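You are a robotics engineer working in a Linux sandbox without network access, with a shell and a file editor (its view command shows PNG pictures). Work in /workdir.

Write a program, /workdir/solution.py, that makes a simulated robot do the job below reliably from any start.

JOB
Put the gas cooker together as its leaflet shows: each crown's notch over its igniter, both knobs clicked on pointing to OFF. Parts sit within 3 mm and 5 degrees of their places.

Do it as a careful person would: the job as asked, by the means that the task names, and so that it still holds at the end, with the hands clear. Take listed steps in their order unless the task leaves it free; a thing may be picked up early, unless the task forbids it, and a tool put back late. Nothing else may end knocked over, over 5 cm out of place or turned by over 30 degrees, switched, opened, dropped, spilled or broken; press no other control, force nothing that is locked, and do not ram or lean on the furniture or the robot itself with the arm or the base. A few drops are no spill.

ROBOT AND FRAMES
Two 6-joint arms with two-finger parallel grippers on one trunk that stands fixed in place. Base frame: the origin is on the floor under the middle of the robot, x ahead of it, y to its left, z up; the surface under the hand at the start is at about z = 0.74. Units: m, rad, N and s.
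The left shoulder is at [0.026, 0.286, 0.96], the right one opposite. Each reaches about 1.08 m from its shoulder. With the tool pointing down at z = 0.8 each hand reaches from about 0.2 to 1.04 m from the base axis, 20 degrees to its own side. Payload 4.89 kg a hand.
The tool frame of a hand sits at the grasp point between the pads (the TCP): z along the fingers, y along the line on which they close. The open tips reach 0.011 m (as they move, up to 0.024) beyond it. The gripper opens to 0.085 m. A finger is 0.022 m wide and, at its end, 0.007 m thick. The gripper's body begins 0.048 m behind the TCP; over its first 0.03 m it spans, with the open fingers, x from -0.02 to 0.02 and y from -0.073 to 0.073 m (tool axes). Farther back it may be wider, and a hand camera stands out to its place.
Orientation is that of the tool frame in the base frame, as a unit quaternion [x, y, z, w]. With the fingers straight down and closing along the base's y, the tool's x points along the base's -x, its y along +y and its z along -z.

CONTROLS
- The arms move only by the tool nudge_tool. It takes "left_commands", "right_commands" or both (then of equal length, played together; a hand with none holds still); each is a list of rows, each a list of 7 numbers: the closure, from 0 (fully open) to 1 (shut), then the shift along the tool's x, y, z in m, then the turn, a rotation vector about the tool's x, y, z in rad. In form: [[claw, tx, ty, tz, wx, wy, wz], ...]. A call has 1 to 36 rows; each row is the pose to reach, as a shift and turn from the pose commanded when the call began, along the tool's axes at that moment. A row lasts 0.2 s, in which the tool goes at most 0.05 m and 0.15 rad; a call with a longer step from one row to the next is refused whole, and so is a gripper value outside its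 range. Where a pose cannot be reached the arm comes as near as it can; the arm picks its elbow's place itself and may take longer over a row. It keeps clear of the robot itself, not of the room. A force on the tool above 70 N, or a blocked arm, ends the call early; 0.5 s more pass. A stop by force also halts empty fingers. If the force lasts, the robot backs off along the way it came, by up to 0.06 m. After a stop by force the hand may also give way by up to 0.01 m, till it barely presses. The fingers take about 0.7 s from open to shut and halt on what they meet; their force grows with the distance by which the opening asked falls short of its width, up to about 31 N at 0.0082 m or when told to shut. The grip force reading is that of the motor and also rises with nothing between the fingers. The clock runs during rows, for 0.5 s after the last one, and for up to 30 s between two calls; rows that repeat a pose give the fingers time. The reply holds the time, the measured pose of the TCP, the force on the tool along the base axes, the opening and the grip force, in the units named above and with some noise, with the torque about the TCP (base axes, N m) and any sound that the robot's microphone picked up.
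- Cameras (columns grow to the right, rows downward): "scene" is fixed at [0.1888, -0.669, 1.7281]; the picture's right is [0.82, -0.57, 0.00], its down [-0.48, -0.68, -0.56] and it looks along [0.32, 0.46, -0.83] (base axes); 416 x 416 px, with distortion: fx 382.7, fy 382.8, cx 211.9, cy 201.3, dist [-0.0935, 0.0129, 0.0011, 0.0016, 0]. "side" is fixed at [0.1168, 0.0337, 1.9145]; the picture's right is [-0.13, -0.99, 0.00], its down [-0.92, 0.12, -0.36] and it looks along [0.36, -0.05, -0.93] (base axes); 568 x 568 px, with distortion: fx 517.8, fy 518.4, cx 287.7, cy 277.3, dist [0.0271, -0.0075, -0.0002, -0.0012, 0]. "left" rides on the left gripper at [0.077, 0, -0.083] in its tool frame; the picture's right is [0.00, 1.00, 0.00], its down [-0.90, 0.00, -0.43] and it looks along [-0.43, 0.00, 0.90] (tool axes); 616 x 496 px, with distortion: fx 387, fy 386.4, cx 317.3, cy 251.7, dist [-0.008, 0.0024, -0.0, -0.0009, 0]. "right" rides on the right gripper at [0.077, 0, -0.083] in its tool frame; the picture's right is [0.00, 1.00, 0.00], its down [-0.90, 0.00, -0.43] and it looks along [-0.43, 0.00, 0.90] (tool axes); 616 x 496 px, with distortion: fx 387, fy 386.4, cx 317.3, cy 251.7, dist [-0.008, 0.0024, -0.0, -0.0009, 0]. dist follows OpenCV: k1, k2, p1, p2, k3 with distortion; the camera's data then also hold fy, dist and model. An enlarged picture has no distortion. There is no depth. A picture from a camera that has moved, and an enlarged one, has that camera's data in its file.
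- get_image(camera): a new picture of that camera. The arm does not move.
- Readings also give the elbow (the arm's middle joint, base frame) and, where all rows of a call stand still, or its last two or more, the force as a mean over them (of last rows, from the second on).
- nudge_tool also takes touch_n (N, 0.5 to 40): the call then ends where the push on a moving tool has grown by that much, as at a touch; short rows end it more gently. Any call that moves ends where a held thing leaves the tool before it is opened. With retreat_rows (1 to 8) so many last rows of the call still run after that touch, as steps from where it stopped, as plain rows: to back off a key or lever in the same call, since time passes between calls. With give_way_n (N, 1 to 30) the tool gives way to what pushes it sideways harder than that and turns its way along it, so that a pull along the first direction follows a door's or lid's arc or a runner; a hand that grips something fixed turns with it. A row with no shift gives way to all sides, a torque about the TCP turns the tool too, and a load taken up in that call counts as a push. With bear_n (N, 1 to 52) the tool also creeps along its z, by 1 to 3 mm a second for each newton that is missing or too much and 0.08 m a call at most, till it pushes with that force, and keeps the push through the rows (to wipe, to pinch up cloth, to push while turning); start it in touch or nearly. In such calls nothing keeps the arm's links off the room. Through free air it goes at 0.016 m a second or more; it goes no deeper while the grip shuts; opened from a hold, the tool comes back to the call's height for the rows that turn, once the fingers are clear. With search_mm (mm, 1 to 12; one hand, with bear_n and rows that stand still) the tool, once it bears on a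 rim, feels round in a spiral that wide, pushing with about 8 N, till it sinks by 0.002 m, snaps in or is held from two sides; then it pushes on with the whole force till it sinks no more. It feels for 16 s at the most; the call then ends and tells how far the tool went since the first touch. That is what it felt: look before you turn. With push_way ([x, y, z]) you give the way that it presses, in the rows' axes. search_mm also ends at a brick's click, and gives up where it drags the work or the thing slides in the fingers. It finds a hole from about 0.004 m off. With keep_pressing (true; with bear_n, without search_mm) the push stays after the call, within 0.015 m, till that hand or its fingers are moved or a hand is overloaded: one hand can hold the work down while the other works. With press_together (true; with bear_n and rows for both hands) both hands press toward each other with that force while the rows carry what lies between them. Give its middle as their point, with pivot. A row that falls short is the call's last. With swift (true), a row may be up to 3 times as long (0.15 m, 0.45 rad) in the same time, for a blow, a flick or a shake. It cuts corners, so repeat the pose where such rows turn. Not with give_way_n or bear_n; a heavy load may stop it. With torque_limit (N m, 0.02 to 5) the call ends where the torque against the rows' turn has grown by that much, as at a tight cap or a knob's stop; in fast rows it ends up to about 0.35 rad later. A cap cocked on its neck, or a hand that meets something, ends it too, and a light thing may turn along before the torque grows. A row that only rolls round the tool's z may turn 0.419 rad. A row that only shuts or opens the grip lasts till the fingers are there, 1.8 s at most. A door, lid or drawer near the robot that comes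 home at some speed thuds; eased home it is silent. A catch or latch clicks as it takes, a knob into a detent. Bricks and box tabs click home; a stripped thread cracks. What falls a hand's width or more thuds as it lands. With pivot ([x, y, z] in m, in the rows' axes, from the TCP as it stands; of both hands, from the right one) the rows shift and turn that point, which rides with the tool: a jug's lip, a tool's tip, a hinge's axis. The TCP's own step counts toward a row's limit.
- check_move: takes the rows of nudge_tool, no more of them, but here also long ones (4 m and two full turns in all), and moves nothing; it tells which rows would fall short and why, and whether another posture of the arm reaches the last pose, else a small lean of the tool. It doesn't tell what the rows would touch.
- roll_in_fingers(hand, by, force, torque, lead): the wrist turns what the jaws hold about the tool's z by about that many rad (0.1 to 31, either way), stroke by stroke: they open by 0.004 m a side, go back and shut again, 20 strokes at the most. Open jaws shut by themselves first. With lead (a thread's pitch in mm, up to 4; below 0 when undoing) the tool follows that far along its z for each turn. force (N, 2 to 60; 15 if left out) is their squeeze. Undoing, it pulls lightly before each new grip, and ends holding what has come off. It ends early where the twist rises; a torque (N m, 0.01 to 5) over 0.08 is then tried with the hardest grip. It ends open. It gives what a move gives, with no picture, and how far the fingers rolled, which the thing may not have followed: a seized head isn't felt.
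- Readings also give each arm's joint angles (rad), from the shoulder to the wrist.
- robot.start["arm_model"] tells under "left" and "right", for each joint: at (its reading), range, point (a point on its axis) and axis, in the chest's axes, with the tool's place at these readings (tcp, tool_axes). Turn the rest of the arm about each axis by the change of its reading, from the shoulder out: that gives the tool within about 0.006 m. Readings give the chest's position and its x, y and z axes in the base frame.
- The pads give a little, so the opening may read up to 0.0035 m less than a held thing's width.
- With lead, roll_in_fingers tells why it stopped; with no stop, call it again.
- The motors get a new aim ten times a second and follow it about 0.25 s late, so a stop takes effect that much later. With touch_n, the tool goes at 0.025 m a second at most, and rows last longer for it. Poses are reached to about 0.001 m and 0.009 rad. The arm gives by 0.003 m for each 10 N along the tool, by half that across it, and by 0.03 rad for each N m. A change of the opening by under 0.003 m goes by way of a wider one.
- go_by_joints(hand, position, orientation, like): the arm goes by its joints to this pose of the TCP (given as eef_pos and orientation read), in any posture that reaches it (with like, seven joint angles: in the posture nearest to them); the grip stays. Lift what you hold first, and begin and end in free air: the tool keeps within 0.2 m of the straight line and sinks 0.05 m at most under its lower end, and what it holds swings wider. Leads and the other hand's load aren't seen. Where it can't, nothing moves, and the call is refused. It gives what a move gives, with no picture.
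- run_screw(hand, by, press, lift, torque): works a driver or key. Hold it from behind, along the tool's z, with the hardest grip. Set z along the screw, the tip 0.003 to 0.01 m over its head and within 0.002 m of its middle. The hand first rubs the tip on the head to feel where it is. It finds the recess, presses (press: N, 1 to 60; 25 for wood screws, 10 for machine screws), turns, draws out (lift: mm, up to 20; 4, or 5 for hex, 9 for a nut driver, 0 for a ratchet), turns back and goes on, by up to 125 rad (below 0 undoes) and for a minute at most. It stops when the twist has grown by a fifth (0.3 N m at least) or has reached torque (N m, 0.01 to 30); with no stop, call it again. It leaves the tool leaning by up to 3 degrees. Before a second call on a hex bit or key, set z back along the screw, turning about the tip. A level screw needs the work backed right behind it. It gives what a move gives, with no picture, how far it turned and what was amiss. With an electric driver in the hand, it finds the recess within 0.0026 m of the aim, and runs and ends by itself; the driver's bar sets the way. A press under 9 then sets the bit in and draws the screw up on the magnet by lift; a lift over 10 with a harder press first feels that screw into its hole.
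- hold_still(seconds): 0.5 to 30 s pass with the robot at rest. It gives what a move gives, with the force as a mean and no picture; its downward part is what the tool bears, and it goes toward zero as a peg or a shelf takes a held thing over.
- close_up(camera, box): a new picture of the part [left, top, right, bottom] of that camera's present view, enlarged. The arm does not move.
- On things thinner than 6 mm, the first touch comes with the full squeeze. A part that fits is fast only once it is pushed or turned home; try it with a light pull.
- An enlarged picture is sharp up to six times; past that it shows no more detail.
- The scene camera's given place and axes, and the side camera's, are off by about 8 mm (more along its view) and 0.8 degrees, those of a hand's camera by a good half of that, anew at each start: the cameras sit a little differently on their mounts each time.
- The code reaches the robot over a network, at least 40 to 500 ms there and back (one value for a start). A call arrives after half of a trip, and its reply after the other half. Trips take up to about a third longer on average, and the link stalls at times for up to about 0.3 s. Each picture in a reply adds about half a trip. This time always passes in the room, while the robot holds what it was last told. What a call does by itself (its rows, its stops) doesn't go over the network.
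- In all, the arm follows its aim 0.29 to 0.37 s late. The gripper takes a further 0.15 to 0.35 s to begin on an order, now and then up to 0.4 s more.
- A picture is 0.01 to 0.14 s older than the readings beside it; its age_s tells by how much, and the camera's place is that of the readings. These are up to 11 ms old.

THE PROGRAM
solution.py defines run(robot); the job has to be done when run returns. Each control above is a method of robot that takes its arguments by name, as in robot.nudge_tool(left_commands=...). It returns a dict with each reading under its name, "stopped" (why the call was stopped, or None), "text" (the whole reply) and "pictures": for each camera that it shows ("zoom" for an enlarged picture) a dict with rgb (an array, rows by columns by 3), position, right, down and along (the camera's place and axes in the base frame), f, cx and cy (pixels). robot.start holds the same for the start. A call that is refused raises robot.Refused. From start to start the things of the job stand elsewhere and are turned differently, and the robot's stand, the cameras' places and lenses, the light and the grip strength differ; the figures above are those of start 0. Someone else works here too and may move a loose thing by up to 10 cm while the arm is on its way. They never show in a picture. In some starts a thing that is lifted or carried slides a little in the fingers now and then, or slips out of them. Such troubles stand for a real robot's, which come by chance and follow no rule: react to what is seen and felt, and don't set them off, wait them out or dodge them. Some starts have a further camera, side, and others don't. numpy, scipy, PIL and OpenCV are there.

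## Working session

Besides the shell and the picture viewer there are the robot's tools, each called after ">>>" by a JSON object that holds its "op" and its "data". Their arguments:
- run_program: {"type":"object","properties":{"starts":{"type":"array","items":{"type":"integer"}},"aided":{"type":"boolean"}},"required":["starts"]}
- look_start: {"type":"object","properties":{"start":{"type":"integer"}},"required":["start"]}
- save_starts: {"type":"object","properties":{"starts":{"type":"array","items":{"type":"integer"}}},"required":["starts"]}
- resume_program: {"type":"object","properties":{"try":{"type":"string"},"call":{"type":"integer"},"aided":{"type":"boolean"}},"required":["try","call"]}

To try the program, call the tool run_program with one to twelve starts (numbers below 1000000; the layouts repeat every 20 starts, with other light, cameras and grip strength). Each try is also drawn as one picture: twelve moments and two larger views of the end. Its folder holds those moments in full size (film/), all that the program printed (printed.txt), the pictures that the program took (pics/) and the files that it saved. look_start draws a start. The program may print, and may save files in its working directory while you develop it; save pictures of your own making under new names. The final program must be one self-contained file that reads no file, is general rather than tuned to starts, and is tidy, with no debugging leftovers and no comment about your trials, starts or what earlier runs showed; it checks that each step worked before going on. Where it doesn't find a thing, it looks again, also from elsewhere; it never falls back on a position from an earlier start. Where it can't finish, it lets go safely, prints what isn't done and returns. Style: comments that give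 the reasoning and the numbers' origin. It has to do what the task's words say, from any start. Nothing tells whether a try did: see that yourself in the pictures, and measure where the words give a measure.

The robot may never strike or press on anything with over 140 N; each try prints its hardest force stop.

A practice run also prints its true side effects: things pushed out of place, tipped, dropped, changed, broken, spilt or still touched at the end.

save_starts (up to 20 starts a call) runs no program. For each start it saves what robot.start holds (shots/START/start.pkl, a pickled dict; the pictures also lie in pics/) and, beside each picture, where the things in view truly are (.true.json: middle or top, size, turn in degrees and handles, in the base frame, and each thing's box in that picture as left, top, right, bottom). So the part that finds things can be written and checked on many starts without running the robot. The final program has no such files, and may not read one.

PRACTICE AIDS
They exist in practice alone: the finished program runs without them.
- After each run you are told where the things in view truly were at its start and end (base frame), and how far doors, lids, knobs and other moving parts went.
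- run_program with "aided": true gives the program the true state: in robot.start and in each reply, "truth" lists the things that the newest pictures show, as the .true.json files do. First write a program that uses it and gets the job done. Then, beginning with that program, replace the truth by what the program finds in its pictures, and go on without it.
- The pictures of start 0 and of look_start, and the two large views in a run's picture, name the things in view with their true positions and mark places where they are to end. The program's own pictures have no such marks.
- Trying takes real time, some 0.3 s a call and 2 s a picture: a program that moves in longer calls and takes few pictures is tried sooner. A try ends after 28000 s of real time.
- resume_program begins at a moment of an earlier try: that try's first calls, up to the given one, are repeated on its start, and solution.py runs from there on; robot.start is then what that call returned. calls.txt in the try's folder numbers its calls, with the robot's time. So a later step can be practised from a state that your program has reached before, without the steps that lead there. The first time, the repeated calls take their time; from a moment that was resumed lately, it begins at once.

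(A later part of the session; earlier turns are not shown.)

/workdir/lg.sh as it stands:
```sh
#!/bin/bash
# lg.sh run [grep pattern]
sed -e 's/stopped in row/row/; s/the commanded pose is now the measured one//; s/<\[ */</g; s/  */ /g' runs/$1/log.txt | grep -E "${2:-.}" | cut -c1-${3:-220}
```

>>> {"op": "run_program", "data": {"starts": [6,9,10,12,14,18], "aided": true}}

```text
start 6: the program ran to its end; ended at 367 s after 207 calls; force stops 0; side effects: none; picture: runs/014_start6/film.png
truly, at the start (base frame, m): cooker body middle [0.554, -0.07, 0.788], turned -90.0 degrees; large drip pan middle [0.41, -0.533, 0.754], turned -170.0 degrees; large burner crown middle [0.378, -0.329, 0.757], turned 172.0 degrees; large cooker ring cap middle [0.539, -0.317, 0.756], turned -90.0 degrees; square cooker grid middle [0.608, -0.451, 0.776], turned -76.0 degrees; small drip pan middle [0.49, 0.394, 0.756], turned -82.0 degrees; small burner crown middle [0.464, 0.172, 0.76], turned 98.0 degrees; small cooker ring cap middle [0.439, 0.29, 0.756], turned 75.0 degrees; square cooker grid middle [0.669, 0.351, 0.772], turned 122.0 degrees; gas knob middle [0.743, -0.342, 0.754], turned 127.0 degrees; gas knob middle [0.692, 0.17, 0.762], turned -113.0 degrees; parts board middle [0.56, 0.272, 0.744], turned -92.0 degrees; parts board middle [0.554, -0.402, 0.744], turned -90.0 degrees; gas cooker leaflet middle [0.877, -0.053, 0.873], turned -91.0 degrees
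truly, at the end (base frame, m): cooker body middle [0.554, -0.07, 0.788], turned -90.0 degrees; large drip pan middle [0.578, 0.021, 0.81], turned -155.0 degrees; large burner crown middle [0.378, -0.329, 0.757], turned 172.0 degrees; large cooker ring cap middle [0.533, -0.294, 0.756], turned 71.0 degrees; square cooker grid middle [0.611, -0.268, 0.801], turned -77.0 degrees; small drip pan middle [0.578, -0.163, 0.81], turned -116.0 degrees; small burner crown middle [0.474, 0.165, 0.76], turned 98.0 degrees; small cooker ring cap middle [0.455, 0.217, 0.756], turned 74.0 degrees; square cooker grid middle [0.576, 0.467, 0.767], turned -141.0 degrees; gas knob middle [0.743, -0.342, 0.754], turned 127.0 degrees; gas knob middle [0.541, 0.087, 0.816], turned -114.0 degrees; parts board middle [0.56, 0.271, 0.744], turned -91.0 degrees; parts board middle [0.554, -0.402, 0.744], turned -90.0 degrees; gas cooker leaflet middle [0.877, -0.053, 0.873], turned -91.0 degrees
large crown the fingers did not get down to it
small crown it slipped out of the fingers
small cap it is no longer where it was seen

start 9: the program ran to its end; ended at 479 s after 248 calls; force stops 0; side effects: none; picture: runs/014_start9/film.png
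truly, at the start (base frame, m): cooker body middle [0.604, 0.03, 0.788], turned -90.0 degrees; large drip pan middle [0.513, -0.421, 0.756], turned 125.0 degrees; large burner crown middle [0.454, -0.259, 0.76], turned -25.0 degrees; large cooker ring cap middle [0.592, -0.254, 0.756], turned 22.0 degrees; square cooker grid middle [0.722, -0.398, 0.772], turned -158.0 degrees; small drip pan middle [0.472, 0.399, 0.756], turned 167.0 degrees; small burner crown middle [0.428, 0.262, 0.755], turned 4.0 degrees; small cooker ring cap middle [0.632, 0.319, 0.756], turned -128.0 degrees; square cooker grid middle [0.735, 0.48, 0.772], turned -178.0 degrees; gas knob middle [0.782, -0.225, 0.754], turned 26.0 degrees; gas knob middle [0.779, 0.275, 0.759], turned 65.0 degrees; parts board middle [0.604, 0.362, 0.744], turned -90.0 degrees; parts board middle [0.604, -0.33, 0.744], turned -84.0 degrees
truly, at the end (base frame, m): cooker body middle [0.604, 0.03, 0.788], turned -90.0 degrees; large drip pan middle [0.628, 0.122, 0.81], turned 126.0 degrees; large burner crown middle [0.506, -0.34, 0.76], turned -29.0 degrees; large cooker ring cap middle [0.527, -0.264, 0.756], turned -160.0 degrees; square cooker grid middle [0.628, -0.062, 0.83], turned 90.0 degrees; small drip pan middle [0.557, 0.117, 0.821], turned 171.0 degrees; small burner crown middle [0.428, 0.262, 0.755], turned 4.0 degrees; small cooker ring cap middle [0.645, -0.018, 0.811], turned -127.0 degrees; square cooker grid middle [0.646, 0.215, 0.809], turned -180.0 degrees; gas knob middle [0.611, -0.177, 0.754], turned -128.0 degrees; gas knob middle [0.753, 0.308, 0.766], turned 13.0 degrees; parts board middle [0.604, -0.331, 0.744], turned -84.0 degrees; parts board middle [0.604, 0.362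, 0.744], turned -90.0 degrees; gas cooker leaflet middle [0.929, 0.028, 0.873], turned -92.0 degrees
large crown it is no longer where it was seen
small crown the fingers did not get down to it

start 10: the program ran to its end; ended at 562 s after 251 calls; force stops 0; side effects: none; picture: runs/014_start10/film.png
truly, at the start (base frame, m): cooker body middle [0.504, -0.07, 0.788], turned -90.0 degrees; large drip pan middle [0.422, -0.559, 0.756], turned 20.0 degrees; large burner crown middle [0.403, -0.391, 0.76], turned 21.0 degrees; large cooker ring cap middle [0.549, -0.339, 0.756], turned 165.0 degrees; square cooker grid middle [0.663, -0.492, 0.772], turned 0.0 degrees; small drip pan middle [0.406, 0.421, 0.756], turned 175.0 degrees; small burner crown middle [0.652, 0.223, 0.76], turned 75.0 degrees; small cooker ring cap middle [0.433, 0.249, 0.756], turned -105.0 degrees; square cooker grid middle [0.569, 0.438, 0.772], turned 19.0 degrees; gas knob middle [0.664, -0.349, 0.762], turned -164.0 degrees; gas knob middle [0.681, 0.093, 0.754], turned -103.0 degrees; gas cooker leaflet middle [0.835, -0.11, 0.873], turned -90.0 degrees; parts board middle [0.513, -0.425, 0.744], turned -87.0 degrees; parts board middle [0.496, 0.298, 0.744], turned -87.0 degrees
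truly, at the end (base frame, m): cooker body middle [0.504, -0.07, 0.788], turned -90.0 degrees; large drip pan middle [0.527, 0.021, 0.81], turned -144.0 degrees; large burner crown middle [0.426, -0.331, 0.76], turned 60.0 degrees; large cooker ring cap middle [0.494, -0.416, 0.756], turned 164.0 degrees; square cooker grid middle [0.563, -0.227, 0.804], turned 12.0 degrees; small drip pan middle [0.529, -0.162, 0.81], turned 86.0 degrees; small burner crown middle [0.543, 0.098, 0.817], turned 102.0 degrees; small cooker ring cap middle [0.518, -0.099, 0.812], turned -110.0 degrees; square cooker grid middle [0.564, 0.217, 0.776], turned 51.0 degrees; gas knob middle [0.776, -0.425, 0.754], turned -21.0 degrees; gas knob middle [0.561, -0.009, 0.831], turned -165.0 degrees; parts board middle [0.513, -0.425, 0.744], turned -87.0 degrees; parts board middle [0.496, 0.298, 0.744], turned -87.0 degrees; gas cooker leaflet middle [0.835, -0.11, 0.873], turned -90.0 degrees
large cap it is no longer where it was seen
grid of the large burner it slipped out of the fingers

start 12: the program ran to its end; ended at 534 s after 240 calls; force stops 0; side effects: none; picture: runs/014_start12/film.png
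truly, at the start (base frame, m): cooker body middle [0.654, -0.07, 0.788], turned -90.0 degrees; large drip pan middle [0.595, -0.504, 0.756], turned 27.0 degrees; large burner crown middle [0.49, -0.329, 0.76], turned -60.0 degrees; large cooker ring cap middle [0.639, -0.317, 0.756], turned -90.0 degrees; square cooker grid middle [0.782, -0.496, 0.772], turned -10.0 degrees; small drip pan middle [0.535, 0.383, 0.756], turned -162.0 degrees; small burner crown middle [0.84, 0.118, 0.752], turned -27.0 degrees; small cooker ring cap middle [0.639, 0.177, 0.756], turned -90.0 degrees; square cooker grid middle [0.752, 0.387, 0.772], turned 64.0 degrees; gas knob middle [0.831, -0.1, 0.754], turned 134.0 degrees; gas knob middle [0.72, 0.182, 0.762], turned -51.0 degrees; parts board middle [0.654, 0.262, 0.744], turned -90.0 degrees; parts board middle [0.654, -0.402, 0.744], turned -90.0 degrees
truly, at the end (base frame, m): cooker body middle [0.654, -0.07, 0.788], turned -90.0 degrees; large drip pan middle [0.679, 0.021, 0.81], turned 72.0 degrees; large burner crown middle [0.679, 0.022, 0.826], turned -180.0 degrees; large cooker ring cap middle [0.548, -0.201, 0.81], turned 177.0 degrees; square cooker grid middle [0.681, -0.205, 0.829], turned -10.0 degrees; small drip pan middle [0.678, -0.163, 0.81], turned 138.0 degrees; small burner crown middle [0.842, 0.122, 0.752], turned -26.0 degrees; small cooker ring cap middle [0.678, 0.089, 0.812], turned 131.0 degrees; square cooker grid middle [0.723, 0.159, 0.801], turned 62.0 degrees; gas knob middle [0.603, -0.113, 0.817], turned 125.0 degrees; gas knob middle [0.72, 0.182, 0.762], turned -51.0 degrees; parts board middle [0.654, -0.402, 0.744], turned -90.0 degrees; gas cooker leaflet middle [0.986, -0.101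, 0.873], turned -90.0 degrees; parts board middle [0.654, 0.262, 0.744], turned -90.0 degrees
small crown it slipped out of the fingers
knob of the large burner the fingers did not get down to it

start 14: the program ran to its end; ended at 489 s after 251 calls; force stops 0; side effects: cooker cap small was dropped, not set down; cooker grate large was dropped, not set down; cooker grate small was dropped, not set down; picture: runs/014_start14/film.png
truly, at the start (base frame, m): cooker body middle [0.554, -0.07, 0.788], turned -90.0 degrees; large drip pan middle [0.434, -0.532, 0.756], turned -38.0 degrees; large burner crown middle [0.421, -0.388, 0.76], turned 28.0 degrees; large cooker ring cap middle [0.556, -0.355, 0.756], turned -172.0 degrees; square cooker grid middle [0.671, -0.491, 0.772], turned -86.0 degrees; small drip pan middle [0.454, 0.383, 0.756], turned -60.0 degrees; small burner crown middle [0.453, 0.205, 0.76], turned -100.0 degrees; small cooker ring cap middle [0.58, 0.239, 0.756], turned -2.0 degrees; square cooker grid middle [0.642, 0.377, 0.772], turned -122.0 degrees; gas knob middle [0.671, -0.347, 0.762], turned 86.0 degrees; gas knob middle [0.733, -0.051, 0.754], turned 6.0 degrees; parts board middle [0.554, -0.414, 0.744], turned -86.0 degrees; parts board middle [0.567, 0.264, 0.744], turned -90.0 degrees; gas cooker leaflet middle [0.876, -0.093, 0.873], turned -88.0 degrees
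truly, at the end (base frame, m): cooker body middle [0.554, -0.07, 0.788], turned -90.0 degrees; large drip pan middle [0.577, 0.023, 0.81], turned -112.0 degrees; large burner crown middle [0.46, -0.351, 0.76], turned 31.0 degrees; large cooker ring cap middle [0.582, -0.095, 0.813], turned -172.0 degrees; square cooker grid middle [0.835, -0.427, 0.767], turned -127.0 degrees; small drip pan middle [0.577, -0.162, 0.81], turned 44.0 degrees; small burner crown middle [0.578, -0.162, 0.826], turned -180.0 degrees; small cooker ring cap middle [0.532, 0.375, 0.756], turned -79.0 degrees; square cooker grid middle [0.81, 0.2, 0.767], turned 96.0 degrees; gas knob middle [0.637, -0.347, 0.762], turned -113.0 degrees; gas knob middle [0.76, -0.169, 0.754], turned 57.0 degrees; parts board middle [0.565, 0.265, 0.744], turned -90.0 degrees; parts board middle [0.554, -0.414, 0.744], turned -86.0 degrees
large crown it is no longer where it was seen

start 18: the program ran to its end; ended at 436 s after 234 calls; force stops 0; side effects: none; picture: runs/014_start18/film.png
truly, at the start (base frame, m): cooker body middle [0.604, 0.03, 0.788], turned -90.0 degrees; large drip pan middle [0.478, -0.466, 0.755], turned -20.0 degrees; large burner crown middle [0.478, -0.256, 0.76], turned -137.0 degrees; large cooker ring cap middle [0.612, -0.401, 0.756], turned -171.0 degrees; square cooker grid middle [0.758, -0.36, 0.772], turned 175.0 degrees; small drip pan middle [0.477, 0.503, 0.755], turned 39.0 degrees; small burner crown middle [0.495, 0.306, 0.76], turned -110.0 degrees; small cooker ring cap middle [0.73, 0.274, 0.756], turned 89.0 degrees; square cooker grid middle [0.731, 0.483, 0.772], turned 135.0 degrees; gas knob middle [0.425, -0.115,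 0.754], turned -165.0 degrees; gas knob middle [0.553, 0.399, 0.762], turned -174.0 degrees; parts board middle [0.611, 0.371, 0.744], turned -87.0 degrees; parts board middle [0.598, -0.326, 0.744], turned -82.0 degrees; gas cooker leaflet middle [0.918, 0.066, 0.873], turned -87.0 degrees
truly, at the end (base frame, m): cooker body middle [0.604, 0.03, 0.788], turned -90.0 degrees; large drip pan middle [0.478, -0.466, 0.755], turned -20.0 degrees; large burner crown middle [0.537, -0.105, 0.814], turned -137.0 degrees; large cooker ring cap middle [0.6, 0.065, 0.81], turned -153.0 degrees; square cooker grid middle [0.656, -0.135, 0.813], turned 177.0 degrees; small drip pan middle [0.628, -0.062, 0.81], turned -157.0 degrees; small burner crown middle [0.628, -0.062, 0.826], turned 177.0 degrees; small cooker ring cap middle [0.629, -0.063, 0.839], turned 29.0 degrees; square cooker grid middle [0.663, 0.236, 0.812], turned 129.0 degrees; gas knob middle [0.515, -0.003, 0.816], turned -165.0 degrees; gas knob middle [0.5, 0.066, 0.816], turned -177.0 degrees; parts board middle [0.611, 0.371, 0.744], turned -87.0 degrees; parts board middle [0.598, -0.326, 0.744], turned -82.0 degrees; gas cooker leaflet middle [0.918, 0.066, 0.873], turned -87.0 degrees
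```

```bash
cd /workdir; for s in 6 9 10 12 14 18; do echo == $s; ./lg.sh 014_start$s "CASE|GONE|^[a-z]|call" 170; done; ./lg.sh 014_start6 "large crown"; ./lg.sh 014_start9 "small crown"; ./lg.sh 014_start12 "knob";  ./lg.sh 014_start18 "large drip"
```

```text
== 6
large crown the fingers did not get down to it
 [96 p29] call left row 11 (left hand): the held thing left the tool; {'heard': 'thud'} <488.5 158. 1050.9] tilt 177.0 yaw 97.7> [-0.4, 0.1, -0.5] 
small crown it slipped out of the fingers
 [115 p32] call right None {'heard': 'thud'} <534.9 -289.3 933.6] tilt 69.0 yaw -120.2> [-0.3, -0.3, -0.2] 
 [125 p36] CASE 33 large cap [ 533. -294. 756.] 180 
small cap it is no longer where it was seen
 [149 p42] call left row 17 (left hand): the arm was blocked; {'the left forearm leant on something, up to 59 N': '', 'hardest press of base, trunk or arm so far': '53 N'
 [150 p42] call left None {'the left forearm leant on something, up to 57 N': '', 'hardest press of base, trunk or arm so far': '53 N', 'stops so far': 1} <562.8 297.8 11
 [151 p42] call left None {'the left forearm leant on something, up to 34 N': '', 'heard': 'thud', 'hardest press of base, trunk or arm so far': '53 N', 'stops so far': 1
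 [152 p42] call left None {'the left forearm leant on something, up to 34 N': '', 'hardest press of base, trunk or arm so far': '53 N', 'stops so far': 1} <562. 298.3 116
 [153 p42] call left None {'the left forearm leant on something, up to 37 N': '', 'hardest press of base, trunk or arm so far': '53 N', 'stops so far': 1} <632. 283.5 111
 [154 p42] call left None {'hardest press of base, trunk or arm so far': '53 N', 'stops so far': 1} <665.4 282.6 1003.9] tilt 166.3 yaw 180.0> [0.4, 0.8, 0.5] 
 [156 p43] call left None {'hardest press of base, trunk or arm so far': '53 N', 'stops so far': 1} <613.9 329.5 909.5] tilt 166.9 yaw -179.9> [0.3, 1.3, -0.3] 
 [158 p44] call left None {'hardest press of base, trunk or arm so far': '53 N', 'stops so far': 1} <562.9 330.4 905.4] tilt 171.9 yaw -179.9> [-0.2, -1.1, 0.2] 
 [160 p45] call left None {'hardest press of base, trunk or arm so far': '53 N', 'stops so far': 1} <583.8 329.8 904. ] tilt 179.7 yaw -179.9> [0.1, 0.1, 0.1] 
 [161 p46] CASE 43 grid [576. 467. 767.] 180 
 [162 p46] call left None {'hardest press of base, trunk or arm so far': '53 N', 'stops so far': 1} <359.8 300.9 1050.5] tilt 179.7 yaw -179.9> [-0.1, 0.0, 0.2] 
 [163 p46] call right None {'hardest press of base, trunk or arm so far': '53 N', 'stops so far': 1} <645. -451. 917.5] tilt 167.4 yaw -179.7> [-0.3, 0.4, 0.2] 
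 [165 p47] call right None {'hardest press of base, trunk or arm so far': '53 N', 'stops so far': 1} <596.1 -391.3 914.4] tilt 172.2 yaw 179.8> [0.3, -0.3, -0.4] 
 [167 p48] call right None {'hardest press of base, trunk or arm so far': '53 N', 'stops so far': 1} <652.5 -439.8 845.4] tilt 179.8 yaw -165.8> [0.0, 0.2, -0.4] 
 [169 p49] call right None {'hardest press of base, trunk or arm so far': '53 N', 'stops so far': 1} <651.5 -440.1 831.2] tilt 179.8 yaw -165.8> [0.7, 0.5, 0.5] 
 [170 p49] call right None {'hardest press of base, trunk or arm so far': '53 N', 'stops so far': 1} <651. -439.4 814. ] tilt 179.7 yaw -166.3> [0.9, 0.1, -0.2] 
 [171 p49] call right None {'hardest press of base, trunk or arm so far': '53 N', 'stops so far': 1} <651. -439.4 814. ] tilt 179.6 yaw -166.3> [-0.4, 0.9, 0.5] 
 [172 p49] call right None {'hardest press of base, trunk or arm so far': '53 N', 'stops so far': 1} <650.6 -439.1 839.5] tilt 179.6 yaw -166.3> [0.1, -0.4, -2.4] 
 [173 p49] call right None {'hardest press of base, trunk or arm so far': '53 N', 'stops so far': 1} <641.5 -250.2 888.6] tilt 179.6 yaw -166.3> [-0.1, 0.5, -2.2] 
 [174 p49] call right None {'hardest press of base, trunk or arm so far': '53 N', 'stops so far': 1} <641.7 -250.3 888.9] tilt 179.5 yaw -166.3> [0.1, -0.2, 0.2] 
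 [175 p49] call right None {'hardest press of base, trunk or arm so far': '53 N', 'stops so far': 1} <641.9 -250.9 1150.1] tilt 179.5 yaw -166.3> [0.4, -0.6, 0.0] 
 [176 p49] call right None {'hardest press of base, trunk or arm so far': '53 N', 'stops so far': 1} <599.5 -261.7 1119.6] tilt 179.8 yaw -179.9> [-1.2, 0.3, -0.1] 
 [177 p49] call right None {'hardest press of base, trunk or arm so far': '53 N', 'stops so far': 1} <633.9 -260.8 1003.5] tilt 166.2 yaw -179.8> [0.4, 0.4, -1.0] 
 [179 p50] call right None {'hardest press of base, trunk or arm so far': '53 N', 'stops so far': 1} <631.3 -244.5 943.5] tilt 167.0 yaw 179.6> [-0.7, 0.0, -1.1] 
 [181 p51] call right None {'hardest press of base, trunk or arm so far': '53 N', 'stops so far': 1} <581.6 -184.1 938.3] tilt 172.1 yaw -179.9> [-0.1, -0.3, -0.3] 
 [183 p52] call right None {'hardest press of base, trunk or arm so far': '53 N', 'stops so far': 1} <601.8 -324.8 939.2] tilt 179.6 yaw -179.8> [0.1, -0.3, 0.5] 
 [184 p53] CASE 50 grid [ 611. -268. 801.] 23 
 [185 p53] call right None {'hardest press of base, trunk or arm so far': '53 N', 'stops so far': 1} <359.9 -438.6 1051.3] tilt 179.7 yaw 179.8> [0.4, 0.0, 0.8] 
 [186 p53] call left None {'hardest press of base, trunk or arm so far': '53 N', 'stops so far': 1} <728. 167.1 903.4] tilt 167.1 yaw 179.5> [0.4, -0.3, 0.0] 
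 [188 p54] call left None {'hardest press of base, trunk or arm so far': '53 N', 'stops so far': 1} <680.5 108.9 902.2] tilt 171.9 yaw -179.7> [0.7, -0.4, -1.2] 
 [190 p55] call left None {'hardest press of base, trunk or arm so far': '53 N', 'stops so far': 1} <693.4 169.1 819.2] tilt 179.8 yaw 157.2> [-0.5, 0.1, -0.1] 
 [192 p56] call left None {'hardest press of base, trunk or arm so far': '53 N', 'stops so far': 1} <694.2 167.6 801.7] tilt 178.3 yaw 158.5> [-0.6, -0.3, 0.5] 
 [193 p56] call left None {'hardest press of base, trunk or arm so far': '53 N', 'stops so far': 1} <693.9 168.8 789.8] tilt 177.9 yaw 159.0> [-0.7, -0.7, 0.6] 
 [194 p56] call left None {'hardest press of base, trunk or arm so far': '53 N', 'stops so far': 1} <693.8 168.6 790.6] tilt 178.1 yaw 159.0> [0.3, -0.4, 2.1] 
 [195 p56] call left None {'hardest press of base, trunk or arm so far': '53 N', 'stops so far': 1} <693.7 168.7 814.5] tilt 178.1 yaw 159.1> [0.5, -0.3, -0.7] 
 [196 p56] call left None {'hardest press of base, trunk or arm so far': '53 N', 'stops so far': 1} <542.3 85.8 882.5] tilt 178.1 yaw 159.1> [-0.6, 0.0, 0.1] 
 [197 p56] call left None {'hardest press of base, trunk or arm so far': '53 N', 'stops so far': 1} <542.4 85.8 882.5] tilt 178.1 yaw 159.1> [-0.4, -0.5, -0.3] 
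 [198 p56] call left None {'hardest press of base, trunk or arm so far': '53 N', 'stops so far': 1} <541.9 87.4 1149. ] tilt 178.1 yaw 159.1> [-0.3, -0.3, 1.0] 
 [199 p56] call left None {'hardest press of base, trunk or arm so far': '53 N', 'stops so far': 1} <541.4 85.2 1120.3] tilt 180.0 yaw 179.9> [-1.4, 0.5, 0.4] 
 [200 p56] call left None {'hardest press of base, trunk or arm so far': '53 N', 'stops so far': 1} <575.7 86. 1004.1] tilt 165.9 yaw 179.9> [-0.3, 0.2, 0.0] 
 [202 p57] call left None {'hardest press of base, trunk or arm so far': '53 N', 'stops so far': 1} <555.6 90.2 958.1] tilt 167.3 yaw 179.9> [0.4, 0.5, -0.1] 
 [204 p58] call left None {'hardest press of base, trunk or arm so far': '53 N', 'stops so far': 1} <505.3 30.9 955.5] tilt 171.7 yaw -179.5> [0.0, 0.4, -0.2] 
 [206 p59] call left None {'hardest press of base, trunk or arm so far': '53 N', 'stops so far': 1} <526.3 169.6 951.1] tilt 180.0 yaw 179.9> [-0.1, 0.2, -0.1] 
 [207 p60] CASE 57 knob [541. 87. 816.] 0 
== 9
 [76 p26] CASE 23 small drip pan [558. 117. 821.] 15 
large crown it is no longer where it was seen
small crown the fingers did not get down to it
 [119 p35] call right None {'heard': 'thud'} <584.6 -211.1 1138.7] tilt 80.5 yaw -59.0> [0.0, -0.2, 0.5] 
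 [134 p39] CASE 36 large cap [ 527. -264. 756.] 180 
 [158 p46] CASE 43 small cap [645. -18. 811.] 8 
 [181 p53] CASE 50 grid [646. 215. 809.] 33 
 [225 p64] CASE 61 knob [753. 308. 766.] 90 
 [248 p71] CASE 68 knob [ 611. -177. 754.] 138 
== 10
 [89 p26] call right None {'heard': 'thud'} <435.8 -319.6 977.6] tilt 56.5 yaw -119.9> [-1.5, 0.7, -0.1] 
 [99 p30] CASE 27 large crown [ 426. -331. 760.] 180 
 [114 p33] call left None {'heard': 'thud'} <585.1 255.7 1137.9] tilt 132.9 yaw 19.7> [-0.4, 0.2, -0.3] 
 [125 p37] CASE 34 small crown [543. 98. 817.] 35 
large cap it is no longer where it was seen
 [160 p47] CASE 44 small cap [518. -99. 812.] 24 
 [172 p50] call left row 14 (left hand): the held thing left the tool; {} <581.9 120. 912.9] tilt 179.4 yaw 161.0> [0.1, -0.6, 0.6] 
grid of the large burner it slipped out of the fingers
 [199 p57] CASE 54 grid [ 563. -227. 804.] 28 
 [215 p60] call left None {'heard': 'thud'} <580.8 125.8 1145.4] tilt 72.5 yaw 99.6> [0.3, -0.1, -0.3] 
 [226 p64] CASE 61 knob [561. -9. 831.] 25 
 [241 p67] call right None {'heard': 'thud'} <571.4 -313.6 920.6] tilt 72.3 yaw -120.1> [0.2, 0.3, -0.2] 
 [251 p71] CASE 68 knob [ 776. -425. 754.] 0 
== 12
 [101 p30] call left row 4 (left hand): the held thing left the tool; {} <839.7 121.6 798.9] tilt 178.7 yaw -177.1> [-0.7, 0.5, -0.7] 
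small crown it slipped out of the fingers
 [121 p33] call right None {'heard': 'thud'} <646.6 -233.4 1139.1] tilt 77.9 yaw -58.1> [0.8, -0.2, -0.1] 
 [132 p37] CASE 34 large cap [ 583. -176. 832.] 90 
 [148 p40] call left None {'heard': 'thud'} <648.2 108.1 992.6] tilt 78.6 yaw 120.2> [-0.1, -0.3, -0.9] 
 [159 p44] CASE 41 small cap [678. 89. 813.] 25 
 [181 p51] CASE 48 grid [714. 166. 801.] 23 
 [204 p58] CASE 55 grid [ 681. -205. 829.] 18 
knob of the large burner the fingers did not get down to it
 [240 p68] CASE 65 knob [ 603. -113. 817.] 163 
== 14
large crown it is no longer where it was seen
 [122 p37] CASE 34 large cap [582. -95. 813.] 19 
 [138 p40] call left None {'heard': 'thud'} <562.6 190.9 1140. ] tilt 79.9 yaw 57.9> [0.1, -0.2, 0.4] 
 [149 p44] CASE 41 small cap [538. 369. 765.] 46 
 [161 p47] call left row 9 (left hand): the arm was blocked (forearm on something outside); {'the left forearm leant on something, up to 71 N': '', 'hardest press of base
 [162 p47] call left row 4 (left hand): the arm was blocked (forearm on something outside); {'the left forearm leant on something, up to 73 N': '', 'hardest press of base
 [163 p47] call left None {'heard': 'thud', 'hardest press of base, trunk or arm so far': '70 N', 'stops so far': 2} <671. 340.4 1149.8] tilt 153.8 yaw 117.7> [-0.4, 0.8,
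 [164 p47] call left None {'hardest press of base, trunk or arm so far': '70 N', 'stops so far': 2} <671. 340.4 1149.8] tilt 153.8 yaw 117.7> [-0.2, 0.5, -0.7] 
 [165 p47] call left None {'hardest press of base, trunk or arm so far': '70 N', 'stops so far': 2} <642.7 373.2 1120.3] tilt 179.7 yaw 179.9> [1.0, -0.2, 0.2] 
 [166 p47] call left None {'hardest press of base, trunk or arm so far': '70 N', 'stops so far': 2} <677.8 329.4 1002.9] tilt 165.7 yaw 179.9> [-0.8, 0.2, 0.3] 
 [168 p48] call left None {'hardest press of base, trunk or arm so far': '70 N', 'stops so far': 2} <816.9 202.6 922.9] tilt 178.0 yaw -179.8> [-0.1, 0.7, 0.0] 
 [170 p49] call left None {'hardest press of base, trunk or arm so far': '70 N', 'stops so far': 2} <796.6 140.9 904.1] tilt 171.8 yaw -179.9> [-0.6, -1.2, -0.5] 
 [172 p50] call left None {'hardest press of base, trunk or arm so far': '70 N', 'stops so far': 2} <816.2 283.4 905.2] tilt 179.8 yaw 179.9> [0.3, 0.0, 0.7] 
 [173 p51] CASE 48 grid [810. 200. 767.] 180 
 [174 p51] call left None {'hardest press of base, trunk or arm so far': '70 N', 'stops so far': 2} <360.7 300.2 1048.7] tilt 179.9 yaw 179.9> [-0.3, 0.3, -0.2] 
 [175 p51] call right None {'hardest press of base, trunk or arm so far': '70 N', 'stops so far': 2} <708.1 -470.1 915.2] tilt 167.5 yaw -180.0> [0.0, 0.5, 0.0] 
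 [177 p52] call right None {'hardest press of base, trunk or arm so far': '70 N', 'stops so far': 2} <658.2 -430.5 909.4] tilt 172.3 yaw -180.0> [0.6, 0.1, 0.9] 
 [179 p53] call right None {'hardest press of base, trunk or arm so far': '70 N', 'stops so far': 2} <716.9 -492.9 842.9] tilt 176.6 yaw -176.3> [0.5, 0.3, -0.7] 
 [181 p54] call right None {'hardest press of base, trunk or arm so far': '70 N', 'stops so far': 2} <715.9 -490.7 826.6] tilt 176.7 yaw -175.8> [-0.5, 0.6, 0.1] 
 [182 p54] call right None {'hardest press of base, trunk or arm so far': '70 N', 'stops so far': 2} <716.1 -491.2 809.7] tilt 176.8 yaw -176.3> [0.0, 0.3, 0.1] 
 [183 p54] call right None {'hardest press of base, trunk or arm so far': '70 N', 'stops so far': 2} <716.1 -491.2 809.8] tilt 176.8 yaw -176.3> [-0.3, -0.1, 0.0] 
 [184 p54] call right None {'hardest press of base, trunk or arm so far': '70 N', 'stops so far': 2} <715.9 -491.1 834.3] tilt 176.8 yaw -176.3> [-0.3, 0.2, -2.7] 
 [185 p54] call right None {'hardest press of base, trunk or arm so far': '70 N', 'stops so far': 2} <642.8 -450. 1119.2] tilt 176.8 yaw -176.3> [0.1, 0.0, -1.5] 
 [186 p54] call right None {'hardest press of base, trunk or arm so far': '70 N', 'stops so far': 2} <635.1 -463.7 1150.5] tilt 65.0 yaw -119.8> [0.0, -0.6, -0.7] 
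 [187 p54] call right None {'hardest press of base, trunk or arm so far': '70 N', 'stops so far': 2} <634.7 -463.2 950.9] tilt 65.1 yaw -119.9> [0.2, 1.3, -1.3] 
 [188 p54] call right None {'hardest press of base, trunk or arm so far': '70 N', 'stops so far': 2} <634.5 -463.6 950.7] tilt 65.3 yaw -119.6> [0.4, 0.5, -2.7] 
 [189 p54] call right None {'hardest press of base, trunk or arm so far': '70 N', 'stops so far': 2} <633.1 -464.2 1150.6] tilt 65.3 yaw -119.6> [0.2, -1.0, -1.9] 
 [190 p54] call right None {'heard': 'thud', 'hardest press of base, trunk or arm so far': '70 N', 'stops so far': 2} <644.1 -448.8 1120.4] tilt 179.7 yaw 179.8> [0.1, 0.
 [191 p54] call right None {'hardest press of base, trunk or arm so far': '70 N', 'stops so far': 2} <676. -449.7 1002.5] tilt 166.1 yaw -179.9> [0.6, -0.3, -0.6] 
 [193 p55] call right None {'hardest press of base, trunk or arm so far': '70 N', 'stops so far': 2} <824.5 -418.6 926.6] tilt 177.7 yaw -179.9> [-0.5, -0.4, 0.8] 
 [195 p56] call right None {'hardest press of base, trunk or arm so far': '70 N', 'stops so far': 2} <817.6 -358.9 905.8] tilt 172.3 yaw -179.8> [1.1, 0.4, 0.1] 
 [197 p57] call right None {'hardest press of base, trunk or arm so far': '70 N', 'stops so far': 2} <824.6 -471.2 909.2] tilt 175.4 yaw 179.8> [0.2, 0.5, -0.5] 
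 [198 p58] CASE 55 grid [ 835. -427. 767.] 180 
 [199 p58] call right None {'hardest press of base, trunk or arm so far': '70 N', 'stops so far': 2} <361.1 -438.1 1051.5] tilt 179.7 yaw 180.0> [-0.3, -0.8, 0.0] 
 [200 p58] call left None {'hardest press of base, trunk or arm so far': '70 N', 'stops so far': 2} <767.9 -49.2 897.5] tilt 167.4 yaw 179.9> [-0.4, -0.2, -0.4] 
 [202 p59] call left None {'hardest press of base, trunk or arm so far': '70 N', 'stops so far': 2} <720.7 -112.7 893.3] tilt 172.1 yaw -179.9> [0.6, -0.6, 0.4] 
 [204 p60] call left None {'hardest press of base, trunk or arm so far': '70 N', 'stops so far': 2} <734. -51.2 810.4] tilt 179.5 yaw -83.8> [-0.2, -0.1, 0.5] 
 [206 p61] call left None {'hardest press of base, trunk or arm so far': '70 N', 'stops so far': 2} <732.8 -52. 794.2] tilt 179.4 yaw -84.4> [0.3, -0.5, -0.1] 
< truncated lines 127-138 >
...base, trunk or arm so far': '70 N', 'stops so far': 2} <643.3 -17.4 1120.4] tilt 179.5 yaw 179.7> [0.4, -0.3, 0.1] 
 [219 p61] call left None {'hardest press of base, trunk or arm so far': '70 N', 'stops so far': 2} <676.8 -16.6 1003.4] tilt 165.7 yaw 180.0> [0.8, -0.5, 0.8] 
 [221 p62] call left None {'hardest press of base, trunk or arm so far': '70 N', 'stops so far': 2} <359.5 299.1 1049.7] tilt 179.7 yaw -179.9> [-0.2, -0.4, -0.5] 
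 [222 p62] call right None {'hardest press of base, trunk or arm so far': '70 N', 'stops so far': 2} <807. -152.3 903. ] tilt 172.0 yaw -180.0> [0.5, -1.5, -0.6] 
 [224 p63] call right None {'hardest press of base, trunk or arm so far': '70 N', 'stops so far': 2} <770.6 -91. 892.7] tilt 172.1 yaw -180.0> [-0.2, -0.1, 0.5] 
 [226 p64] call right None {'hardest press of base, trunk or arm so far': '70 N', 'stops so far': 2} <791.2 -231.6 890. ] tilt 179.8 yaw 180.0> [1.1, -0.5, -0.1] 
 [227 p65] CASE 62 knob [ 760. -169. 754.] 138 
 [228 p65] call right None {'hardest press of base, trunk or arm so far': '70 N', 'stops so far': 2} <707. -346.6 903.8] tilt 167.4 yaw -180.0> [0.5, 0.2, 0.0] 
 [230 p66] call right None {'hardest press of base, trunk or arm so far': '70 N', 'stops so far': 2} <659.7 -287.2 902.4] tilt 172.2 yaw 179.9> [0.4, 0.1, 0.4] 
 [232 p67] call right None {'hardest press of base, trunk or arm so far': '70 N', 'stops so far': 2} <672.8 -347.9 819. ] tilt 179.9 yaw 96.9> [0.2, 0.1, -0.2] 
 [234 p68] call right None {'hardest press of base, trunk or arm so far': '70 N', 'stops so far': 2} <671.6 -346.9 799.1] tilt 179.9 yaw 97.5> [0.1, 0.8, -0.7] 
 [235 p68] call right None {'hardest press of base, trunk or arm so far': '70 N', 'stops so far': 2} <671.7 -347.2 778.3] tilt 179.7 yaw 97.0> [0.3, 0.4, 0.1] 
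 [236 p68] call right None {'hardest press of base, trunk or arm so far': '70 N', 'stops so far': 2} <671.7 -347.2 778.3] tilt 179.7 yaw 97.0> [1.0, 0.1, -0.4] 
 [237 p68] call right None {'hardest press of base, trunk or arm so far': '70 N', 'stops so far': 2} <671.8 -347. 803.5] tilt 179.7 yaw 97.0> [-0.5, -0.2, -0.5] 
 [238 p68] call right None {'hardest press of base, trunk or arm so far': '70 N', 'stops so far': 2} <641.4 -334.6 1119.8] tilt 179.7 yaw 97.0> [-0.2, -0.5, 0.6] 
 [239 p68] call right None {'hardest press of base, trunk or arm so far': '70 N', 'stops so far': 2} <634.7 -349. 1147.5] tilt 91.5 yaw 133.2> [-0.2, 0.1, 0.7] 
 [240 p68] call right None {'hardest press of base, trunk or arm so far': '70 N', 'stops so far': 2} <635.8 -347.6 900.7] tilt 78.0 yaw -120.6> [0.1, 0.0, -1.4] 
 [241 p68] call right None {'heard': 'thud', 'hardest press of base, trunk or arm so far': '70 N', 'stops so far': 2} <635.8 -347.7 900.7] tilt 78.0 yaw -120.9> [0.5, -0.
 [242 p68] call right None {'hardest press of base, trunk or arm so far': '70 N', 'stops so far': 2} <636.7 -346.8 1150.9] tilt 78.1 yaw -121.1> [0.0, -0.4, -0.6] 
 [243 p68] call right None {'hardest press of base, trunk or arm so far': '70 N', 'stops so far': 2} <636.6 -346.4 1147. ] tilt 88.4 yaw 157.7> [-0.1, 0.5, 1.4] 
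 [244 p68] call right None {'hardest press of base, trunk or arm so far': '70 N', 'stops so far': 2} <637.4 -345.6 1145.8] tilt 89.2 yaw 153.6> [-0.6, -0.1, 0.7] 
 [246 p69] call right None {'hardest press of base, trunk or arm so far': '70 N', 'stops so far': 2} <637.6 -345.3 1144.5] tilt 89.8 yaw 151.1> [0.5, 1.3, 0.4] 
 [248 p70] call right None {'hardest press of base, trunk or arm so far': '70 N', 'stops so far': 2} <638.3 -345.3 1142.2] tilt 90.2 yaw 149.6> [0.1, -0.4, -0.1] 
 [250 p71] call right None {'hardest press of base, trunk or arm so far': '70 N', 'stops so far': 2} <638.5 -345.9 1140.8] tilt 91.1 yaw 146.6> [-0.8, 0.5, 0.5] 
 [251 p72] CASE 69 knob [ 637. -347. 762.] 138 
== 18
 [84 p28] CASE 25 large crown [ 537. -105. 814.] 0 
 [125 p39] CASE 36 large cap [600. 65. 810.] 0 
 [154 p46] call left row 9 (left hand): the arm was blocked (forearm on something outside); {'the left forearm leant on something, up to 64 N': '', 'hardest press of base
 [155 p46] call left row 3 (left hand): the arm was blocked (forearm on something outside); {'the left forearm leant on something, up to 23 N': '', 'hardest press of base
 [156 p46] call left None {'heard': 'thud', 'hardest press of base, trunk or arm so far': '59 N', 'stops so far': 2} <704.5 457.9 1153.4] tilt 148.8 yaw -175.8> [-0.7, -0
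 [157 p46] call left None {'hardest press of base, trunk or arm so far': '59 N', 'stops so far': 2} <704.5 457.9 1153.4] tilt 148.8 yaw -175.8> [0.6, 0.1, -0.2] 
 [158 p46] call left None {'hardest press of base, trunk or arm so far': '59 N', 'stops so far': 2} <693.1 437.1 1119.3] tilt 179.8 yaw 179.8> [-0.3, 0.5, -0.1] 
 [159 p46] call left None {'hardest press of base, trunk or arm so far': '59 N', 'stops so far': 2} <726.2 428.1 1005.4] tilt 166.0 yaw -179.9> [1.0, -0.6, 0.1] 
 [161 p47] call left None {'hardest press of base, trunk or arm so far': '59 N', 'stops so far': 2} <694.5 234.3 952. ] tilt 167.3 yaw -179.8> [0.2, -0.1, 0.2] 
 [163 p48] call left None {'hardest press of base, trunk or arm so far': '59 N', 'stops so far': 2} <643.8 173. 950.7] tilt 172.2 yaw -179.9> [0.1, -0.7, -0.1] 
 [165 p49] call left None {'hardest press of base, trunk or arm so far': '59 N', 'stops so far': 2} <664.6 314.2 948.5] tilt 179.7 yaw 179.9> [0.4, -0.2, -0.2] 
 [166 p50] CASE 47 grid [663. 236. 812.] 141 
 [167 p50] call left None {'hardest press of base, trunk or arm so far': '59 N', 'stops so far': 2} <359.1 397.2 1049.6] tilt 179.9 yaw 179.9> [0.5, -0.1, -0.3] 
 [168 p50] call right None {'hardest press of base, trunk or arm so far': '59 N', 'stops so far': 2} <794.1 -360.3 913.5] tilt 167.3 yaw -179.9> [-0.7, 0.3, 0.0] 
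 [170 p51] call right None {'hardest press of base, trunk or arm so far': '59 N', 'stops so far': 2} <746.2 -299.9 911.4] tilt 172.0 yaw 180.0> [0.3, -0.4, 0.1] 
 [172 p52] call right None {'hardest press of base, trunk or arm so far': '59 N', 'stops so far': 2} <805.9 -363.9 840.2] tilt 176.6 yaw 175.0> [1.0, -0.3, 1.1] 
 [174 p53] call right None {'hardest press of base, trunk or arm so far': '59 N', 'stops so far': 2} <807.3 -365. 824.3] tilt 176.7 yaw 175.1> [0.3, 0.2, 0.4] 
 [175 p53] call right None {'hardest press of base, trunk or arm so far': '59 N', 'stops so far': 2} <805.1 -364.4 806.7] tilt 176.7 yaw 175.1> [-0.3, 0.7, -0.3] 
 [176 p53] call right None {'hardest press of base, trunk or arm so far': '59 N', 'stops so far': 2} <805.1 -364.4 806.7] tilt 176.7 yaw 175.1> [-0.2, -0.5, 0.2] 
 [177 p53] call right None {'hardest press of base, trunk or arm so far': '59 N', 'stops so far': 2} <805.1 -363.7 832.6] tilt 176.8 yaw 175.0> [0.9, 0.6, -2.2] 
 [178 p53] call right None {'hardest press of base, trunk or arm so far': '59 N', 'stops so far': 2} <706.9 -137.5 928.8] tilt 176.8 yaw 175.1> [-0.1, 0.7, -1.7] 
 [179 p53] call right None {'hardest press of base, trunk or arm so far': '59 N', 'stops so far': 2} <707.2 -137.5 929.2] tilt 176.7 yaw 174.9> [0.0, -0.3, 0.4] 
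 [180 p53] call right None {'hardest press of base, trunk or arm so far': '59 N', 'stops so far': 2} <709. -136.7 1150.9] tilt 176.7 yaw 174.9> [-0.6, 0.9, 0.4] 
 [181 p53] call right None {'hardest press of base, trunk or arm so far': '59 N', 'stops so far': 2} <662. -132.2 1120.7] tilt 179.6 yaw -179.7> [0.2, 0.0, 0.5] 
 [182 p53] call right None {'hardest press of base, trunk or arm so far': '59 N', 'stops so far': 2} <695.7 -133.2 1002.8] tilt 166.1 yaw 179.9> [-0.7, 0.2, -0.2] 
 [184 p54] call right None {'hardest press of base, trunk or arm so far': '59 N', 'stops so far': 2} <677.8 -156.1 956.7] tilt 167.3 yaw 179.8> [0.1, -0.3, -0.2] 
 [186 p55] call right None {'hardest press of base, trunk or arm so far': '59 N', 'stops so far': 2} <629. -96. 950.9] tilt 172.0 yaw -179.7> [0.4, 0.3, 0.1] 
 [188 p56] call right None {'hardest press of base, trunk or arm so far': '59 N', 'stops so far': 2} <645. -236.2 949.4] tilt 179.9 yaw 179.8> [-0.4, -0.1, 0.2] 
 [189 p57] CASE 54 grid [ 656. -135. 813.] 30 
 [190 p57] call right None {'hardest press of base, trunk or arm so far': '59 N', 'stops so far': 2} <461. -119. 898.] tilt 167.4 yaw -179.9> [-0.9, -0.2, 0.0] 
 [192 p58] call right None {'hardest press of base, trunk or arm so far': '59 N', 'stops so far': 2} <414.2 -53.4 893.9] tilt 172.1 yaw -179.9> [0.2, 0.2, -0.1] 
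 [194 p59] call right None {'hardest press of base, trunk or arm so far': '59 N', 'stops so far': 2} <424.8 -114.8 812.5] tilt 179.8 yaw 174.8> [0.1, -0.6, -0.6] 
 [196 p60] call right None {'hardest press of base, trunk or arm so far': '59 N', 'stops so far': 2} <425.5 -115.8 793.2] tilt 178.9 yaw 174.3> [-0.1, 0.2, -0.3] 
 [197 p60] call right None {'hardest press of base, trunk or arm so far': '59 N', 'stops so far': 2} <426. -113.9 771.4] tilt 178.7 yaw 174.3> [0.0, -0.4, 0.3] 
 [198 p60] call right None {'hardest press of base, trunk or arm so far': '59 N', 'stops so far': 2} <426.1 -113.9 771.4] tilt 178.7 yaw 174.3> [0.8, -1.0, -0.9] 
 [199 p60] call right None {'hardest press of base, trunk or arm so far': '59 N', 'stops so far': 2} <424.7 -112.4 796.8] tilt 178.7 yaw 174.3> [-1.0, 0.6, -0.4] 
 [200 p60] call right None {'hardest press of base, trunk or arm so far': '59 N', 'stops so far': 2} <515.5 -3.1 854.2] tilt 178.7 yaw 174.3> [0.4, -0.2, 0.5] 
 [201 p60] call right None {'hardest press of base, trunk or arm so far': '59 N', 'stops so far': 2} <515.5 -3.1 854.3] tilt 178.7 yaw 174.3> [1.1, 0.4, -0.3] 
 [202 p60] call right None {'hardest press of base, trunk or arm so far': '59 N', 'stops so far': 2} <513.3 -3.5 1148.6] tilt 178.7 yaw 174.3> [-0.5, 0.4, -0.1] 
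 [203 p60] call right None {'hardest press of base, trunk or arm so far': '59 N', 'stops so far': 2} <514. -0. 1121.2] tilt 179.9 yaw 180.0> [-0.4, 0.6, 0.3] 
 [204 p60] call right None {'hardest press of base, trunk or arm so far': '59 N', 'stops so far': 2} <548.7 -1.4 1002.3] tilt 165.9 yaw -179.9> [-0.4, -0.7, 0.4] 
 [206 p61] call right None {'hardest press of base, trunk or arm so far': '59 N', 'stops so far': 2} <536.7 -23.8 959.2] tilt 167.4 yaw -179.9> [0.6, -0.2, -0.3] 
 [208 p62] call right None {'hardest press of base, trunk or arm so far': '59 N', 'stops so far': 2} <488.2 38.2 955.4] tilt 172.0 yaw 179.8> [0.4, -0.8, -0.3] 
 [210 p63] call right None {'hardest press of base, trunk or arm so far': '59 N', 'stops so far': 2} <505.9 -103.9 953.2] tilt 179.6 yaw -180.0> [-0.3, -0.4, 0.7] 
 [211 p64] CASE 61 knob [515. -3. 816.] 0 
 [212 p64] call right None {'hardest press of base, trunk or arm so far': '59 N', 'stops so far': 2} <360.7 -341.3 1053.1] tilt 179.5 yaw 180.0> [0.2, -0.3, 0.5] 
 [213 p64] call left None {'hardest press of base, trunk or arm so far': '59 N', 'stops so far': 2} <589.6 399.8 905.7] tilt 167.5 yaw 179.9> [-0.4, -0.9, 0.0] 
 [215 p65] call left None {'hardest press of base, trunk or arm so far': '59 N', 'stops so far': 2} <539.9 338.5 899.4] tilt 172.1 yaw 180.0> [0.1, 0.2, -0.7] 
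 [217 p66] call left None {'hardest press of base, trunk or arm so far': '59 N', 'stops so far': 2} <551.8 398.7 819.8] tilt 179.6 yaw -154.5> [-0.6, -0.5, -0.9] 
 [219 p67] call left None {'hardest press of base, trunk or arm so far': '59 N', 'stops so far': 2} <553.7 398.3 798.9] tilt 178.9 yaw -154.0> [-0.3, 0.4, 0.3] 
 [220 p67] call left None {'hardest press of base, trunk or arm so far': '59 N', 'stops so far': 2} <553.3 398.9 778.1] tilt 178.6 yaw -154.0> [0.2, 0.4, -0.1] 
 [221 p67] call left None {'hardest press of base, trunk or arm so far': '59 N', 'stops so far': 2} <553.3 398.9 778.1] tilt 178.6 yaw -154.0> [0.1, 1.0, -0.1] 
 [222 p67] call left None {'hardest press of base, trunk or arm so far': '59 N', 'stops so far': 2} <553.4 398.8 803. ] tilt 178.6 yaw -154.0> [-0.1, 0.4, 0.4] 
 [223 p67] call left None {'hardest press of base, trunk or arm so far': '59 N', 'stops so far': 2} <513.5 51. 870. ] tilt 178.6 yaw -154.0> [0.2, 1.0, 0.4] 
 [224 p67] call left None {'hardest press of base, trunk or arm so far': '59 N', 'stops so far': 2} <513.6 51.1 870. ] tilt 178.6 yaw -154.0> [0.1, 0.3, -0.4] 
 [225 p67] call left None {'hardest press of base, trunk or arm so far': '59 N', 'stops so far': 2} <512. 51.2 1151.5] tilt 178.6 yaw -154.0> [0.9, 0.1, 0.3] 
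 [226 p67] call left None {'hardest press of base, trunk or arm so far': '59 N', 'stops so far': 2} <514. 53.1 1120. ] tilt 179.9 yaw 180.0> [0.9, -0.3, -1.0] 
 [227 p67] call left None {'hardest press of base, trunk or arm so far': '59 N', 'stops so far': 2} <547.9 50.8 1001.2] tilt 166.3 yaw 180.0> [-0.8, 0.0, -0.5] 
 [229 p68] call left None {'hardest press of base, trunk or arm so far': '59 N', 'stops so far': 2} <540. 47.7 959.2] tilt 167.0 yaw -180.0> [-0.2, 0.4, -0.5] 
 [231 p69] call left None {'hardest press of base, trunk or arm so far': '59 N', 'stops so far': 2} <488.7 -13.2 954.8] tilt 172.0 yaw 179.9> [0.6, 0.3, 0.0] 
 [233 p70] call left None {'hardest press of base, trunk or arm so far': '59 N', 'stops so far': 2} <508.2 127.7 953.1] tilt 179.9 yaw 179.9> [-0.1, -0.2, 0.1] 
 [234 p71] CASE 68 knob [500. 66. 816.] 0 
 [37 p15] survey large drip pan 0.84@410,-532 0.44@493,403; small drip pan 0.77@489,394; large crown 0.85@382,-329; small crown 0.87@464,171; large cap 0.75@539,-317 0.35@379,-318 0.35@436,294 0.30@580,30; small cap 0.79
 [76 p25] grip large crown right 74.24 <382.4 -328.9 746.5] tilt 22.2 yaw 172.5> 
 [78 p26] closer large crown 0.7729 (0.7772 1) <382.2 -329.1 746.1] tilt 21.1 yaw 172.6> 
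large crown the fingers did not get down to it
 [37 p15] survey large drip pan 0.92@513,-421 0.43@472,408; small drip pan 0.89@472,398; large crown 0.83@454,-259; small crown 0.65@434,262; large cap 0.83@592,-254 0.46@629,322 0.32@771,-219; small cap 0.85@632,318 0.4
 [92 p31] grip small crown left 23.76 <435.6 261.9 745.5] tilt 36.6 yaw 4.7> 
 [94 p32] closer small crown 0.8094 (0.7805 1) <435.7 262.3 745.2] tilt 36.4 yaw 4.3> 
small crown the fingers did not get down to it
 [37 p15] survey large drip pan 0.93@595,-504 0.45@534,393; small drip pan 0.75@535,383 0.31@778,351; large crown 0.83@490,-329; small crown 0.74@839,117; large cap 0.74@639,-317 0.33@644,176 0.33@731,182 0.31@676,-155; 
 [209 p60] grip knob left 102.5 <720. 182.1 748.9] tilt 0.0 yaw 39.3> 
 [211 p61] closer knob 0.8327 (0.8211 0.9688) <719.8 182. 748.6] tilt 1.4 yaw 39.8> 
knob of the large burner the fingers did not get down to it
 [222 p63] grip knob right 104.5 <830.8 -99.8 741.2] tilt 0.0 yaw -136.7> 
 [224 p64] closer knob 0.786 (0.707 0.9444) <830.9 -99.9 740.3] tilt 0.6 yaw -135.5> 
 [229 p64] DROP knob path <568. -149.9 933.6] tilt 179.4 yaw 44.5> <567.2 -150.9 891.5] tilt 0.6 yaw -135.5> 
 [240 p68] CASE 65 knob [ 603. -113. 817.] 163 
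 [37 p15] survey large drip pan 0.80@477,-465 0.32@480,512; small drip pan 0.88@476,501 0.45@484,-466; large crown 0.79@477,-256; small crown 0.82@494,306; large cap 0.82@611,-401 0.43@478,-255 0.36@724,269; small cap 0.
```

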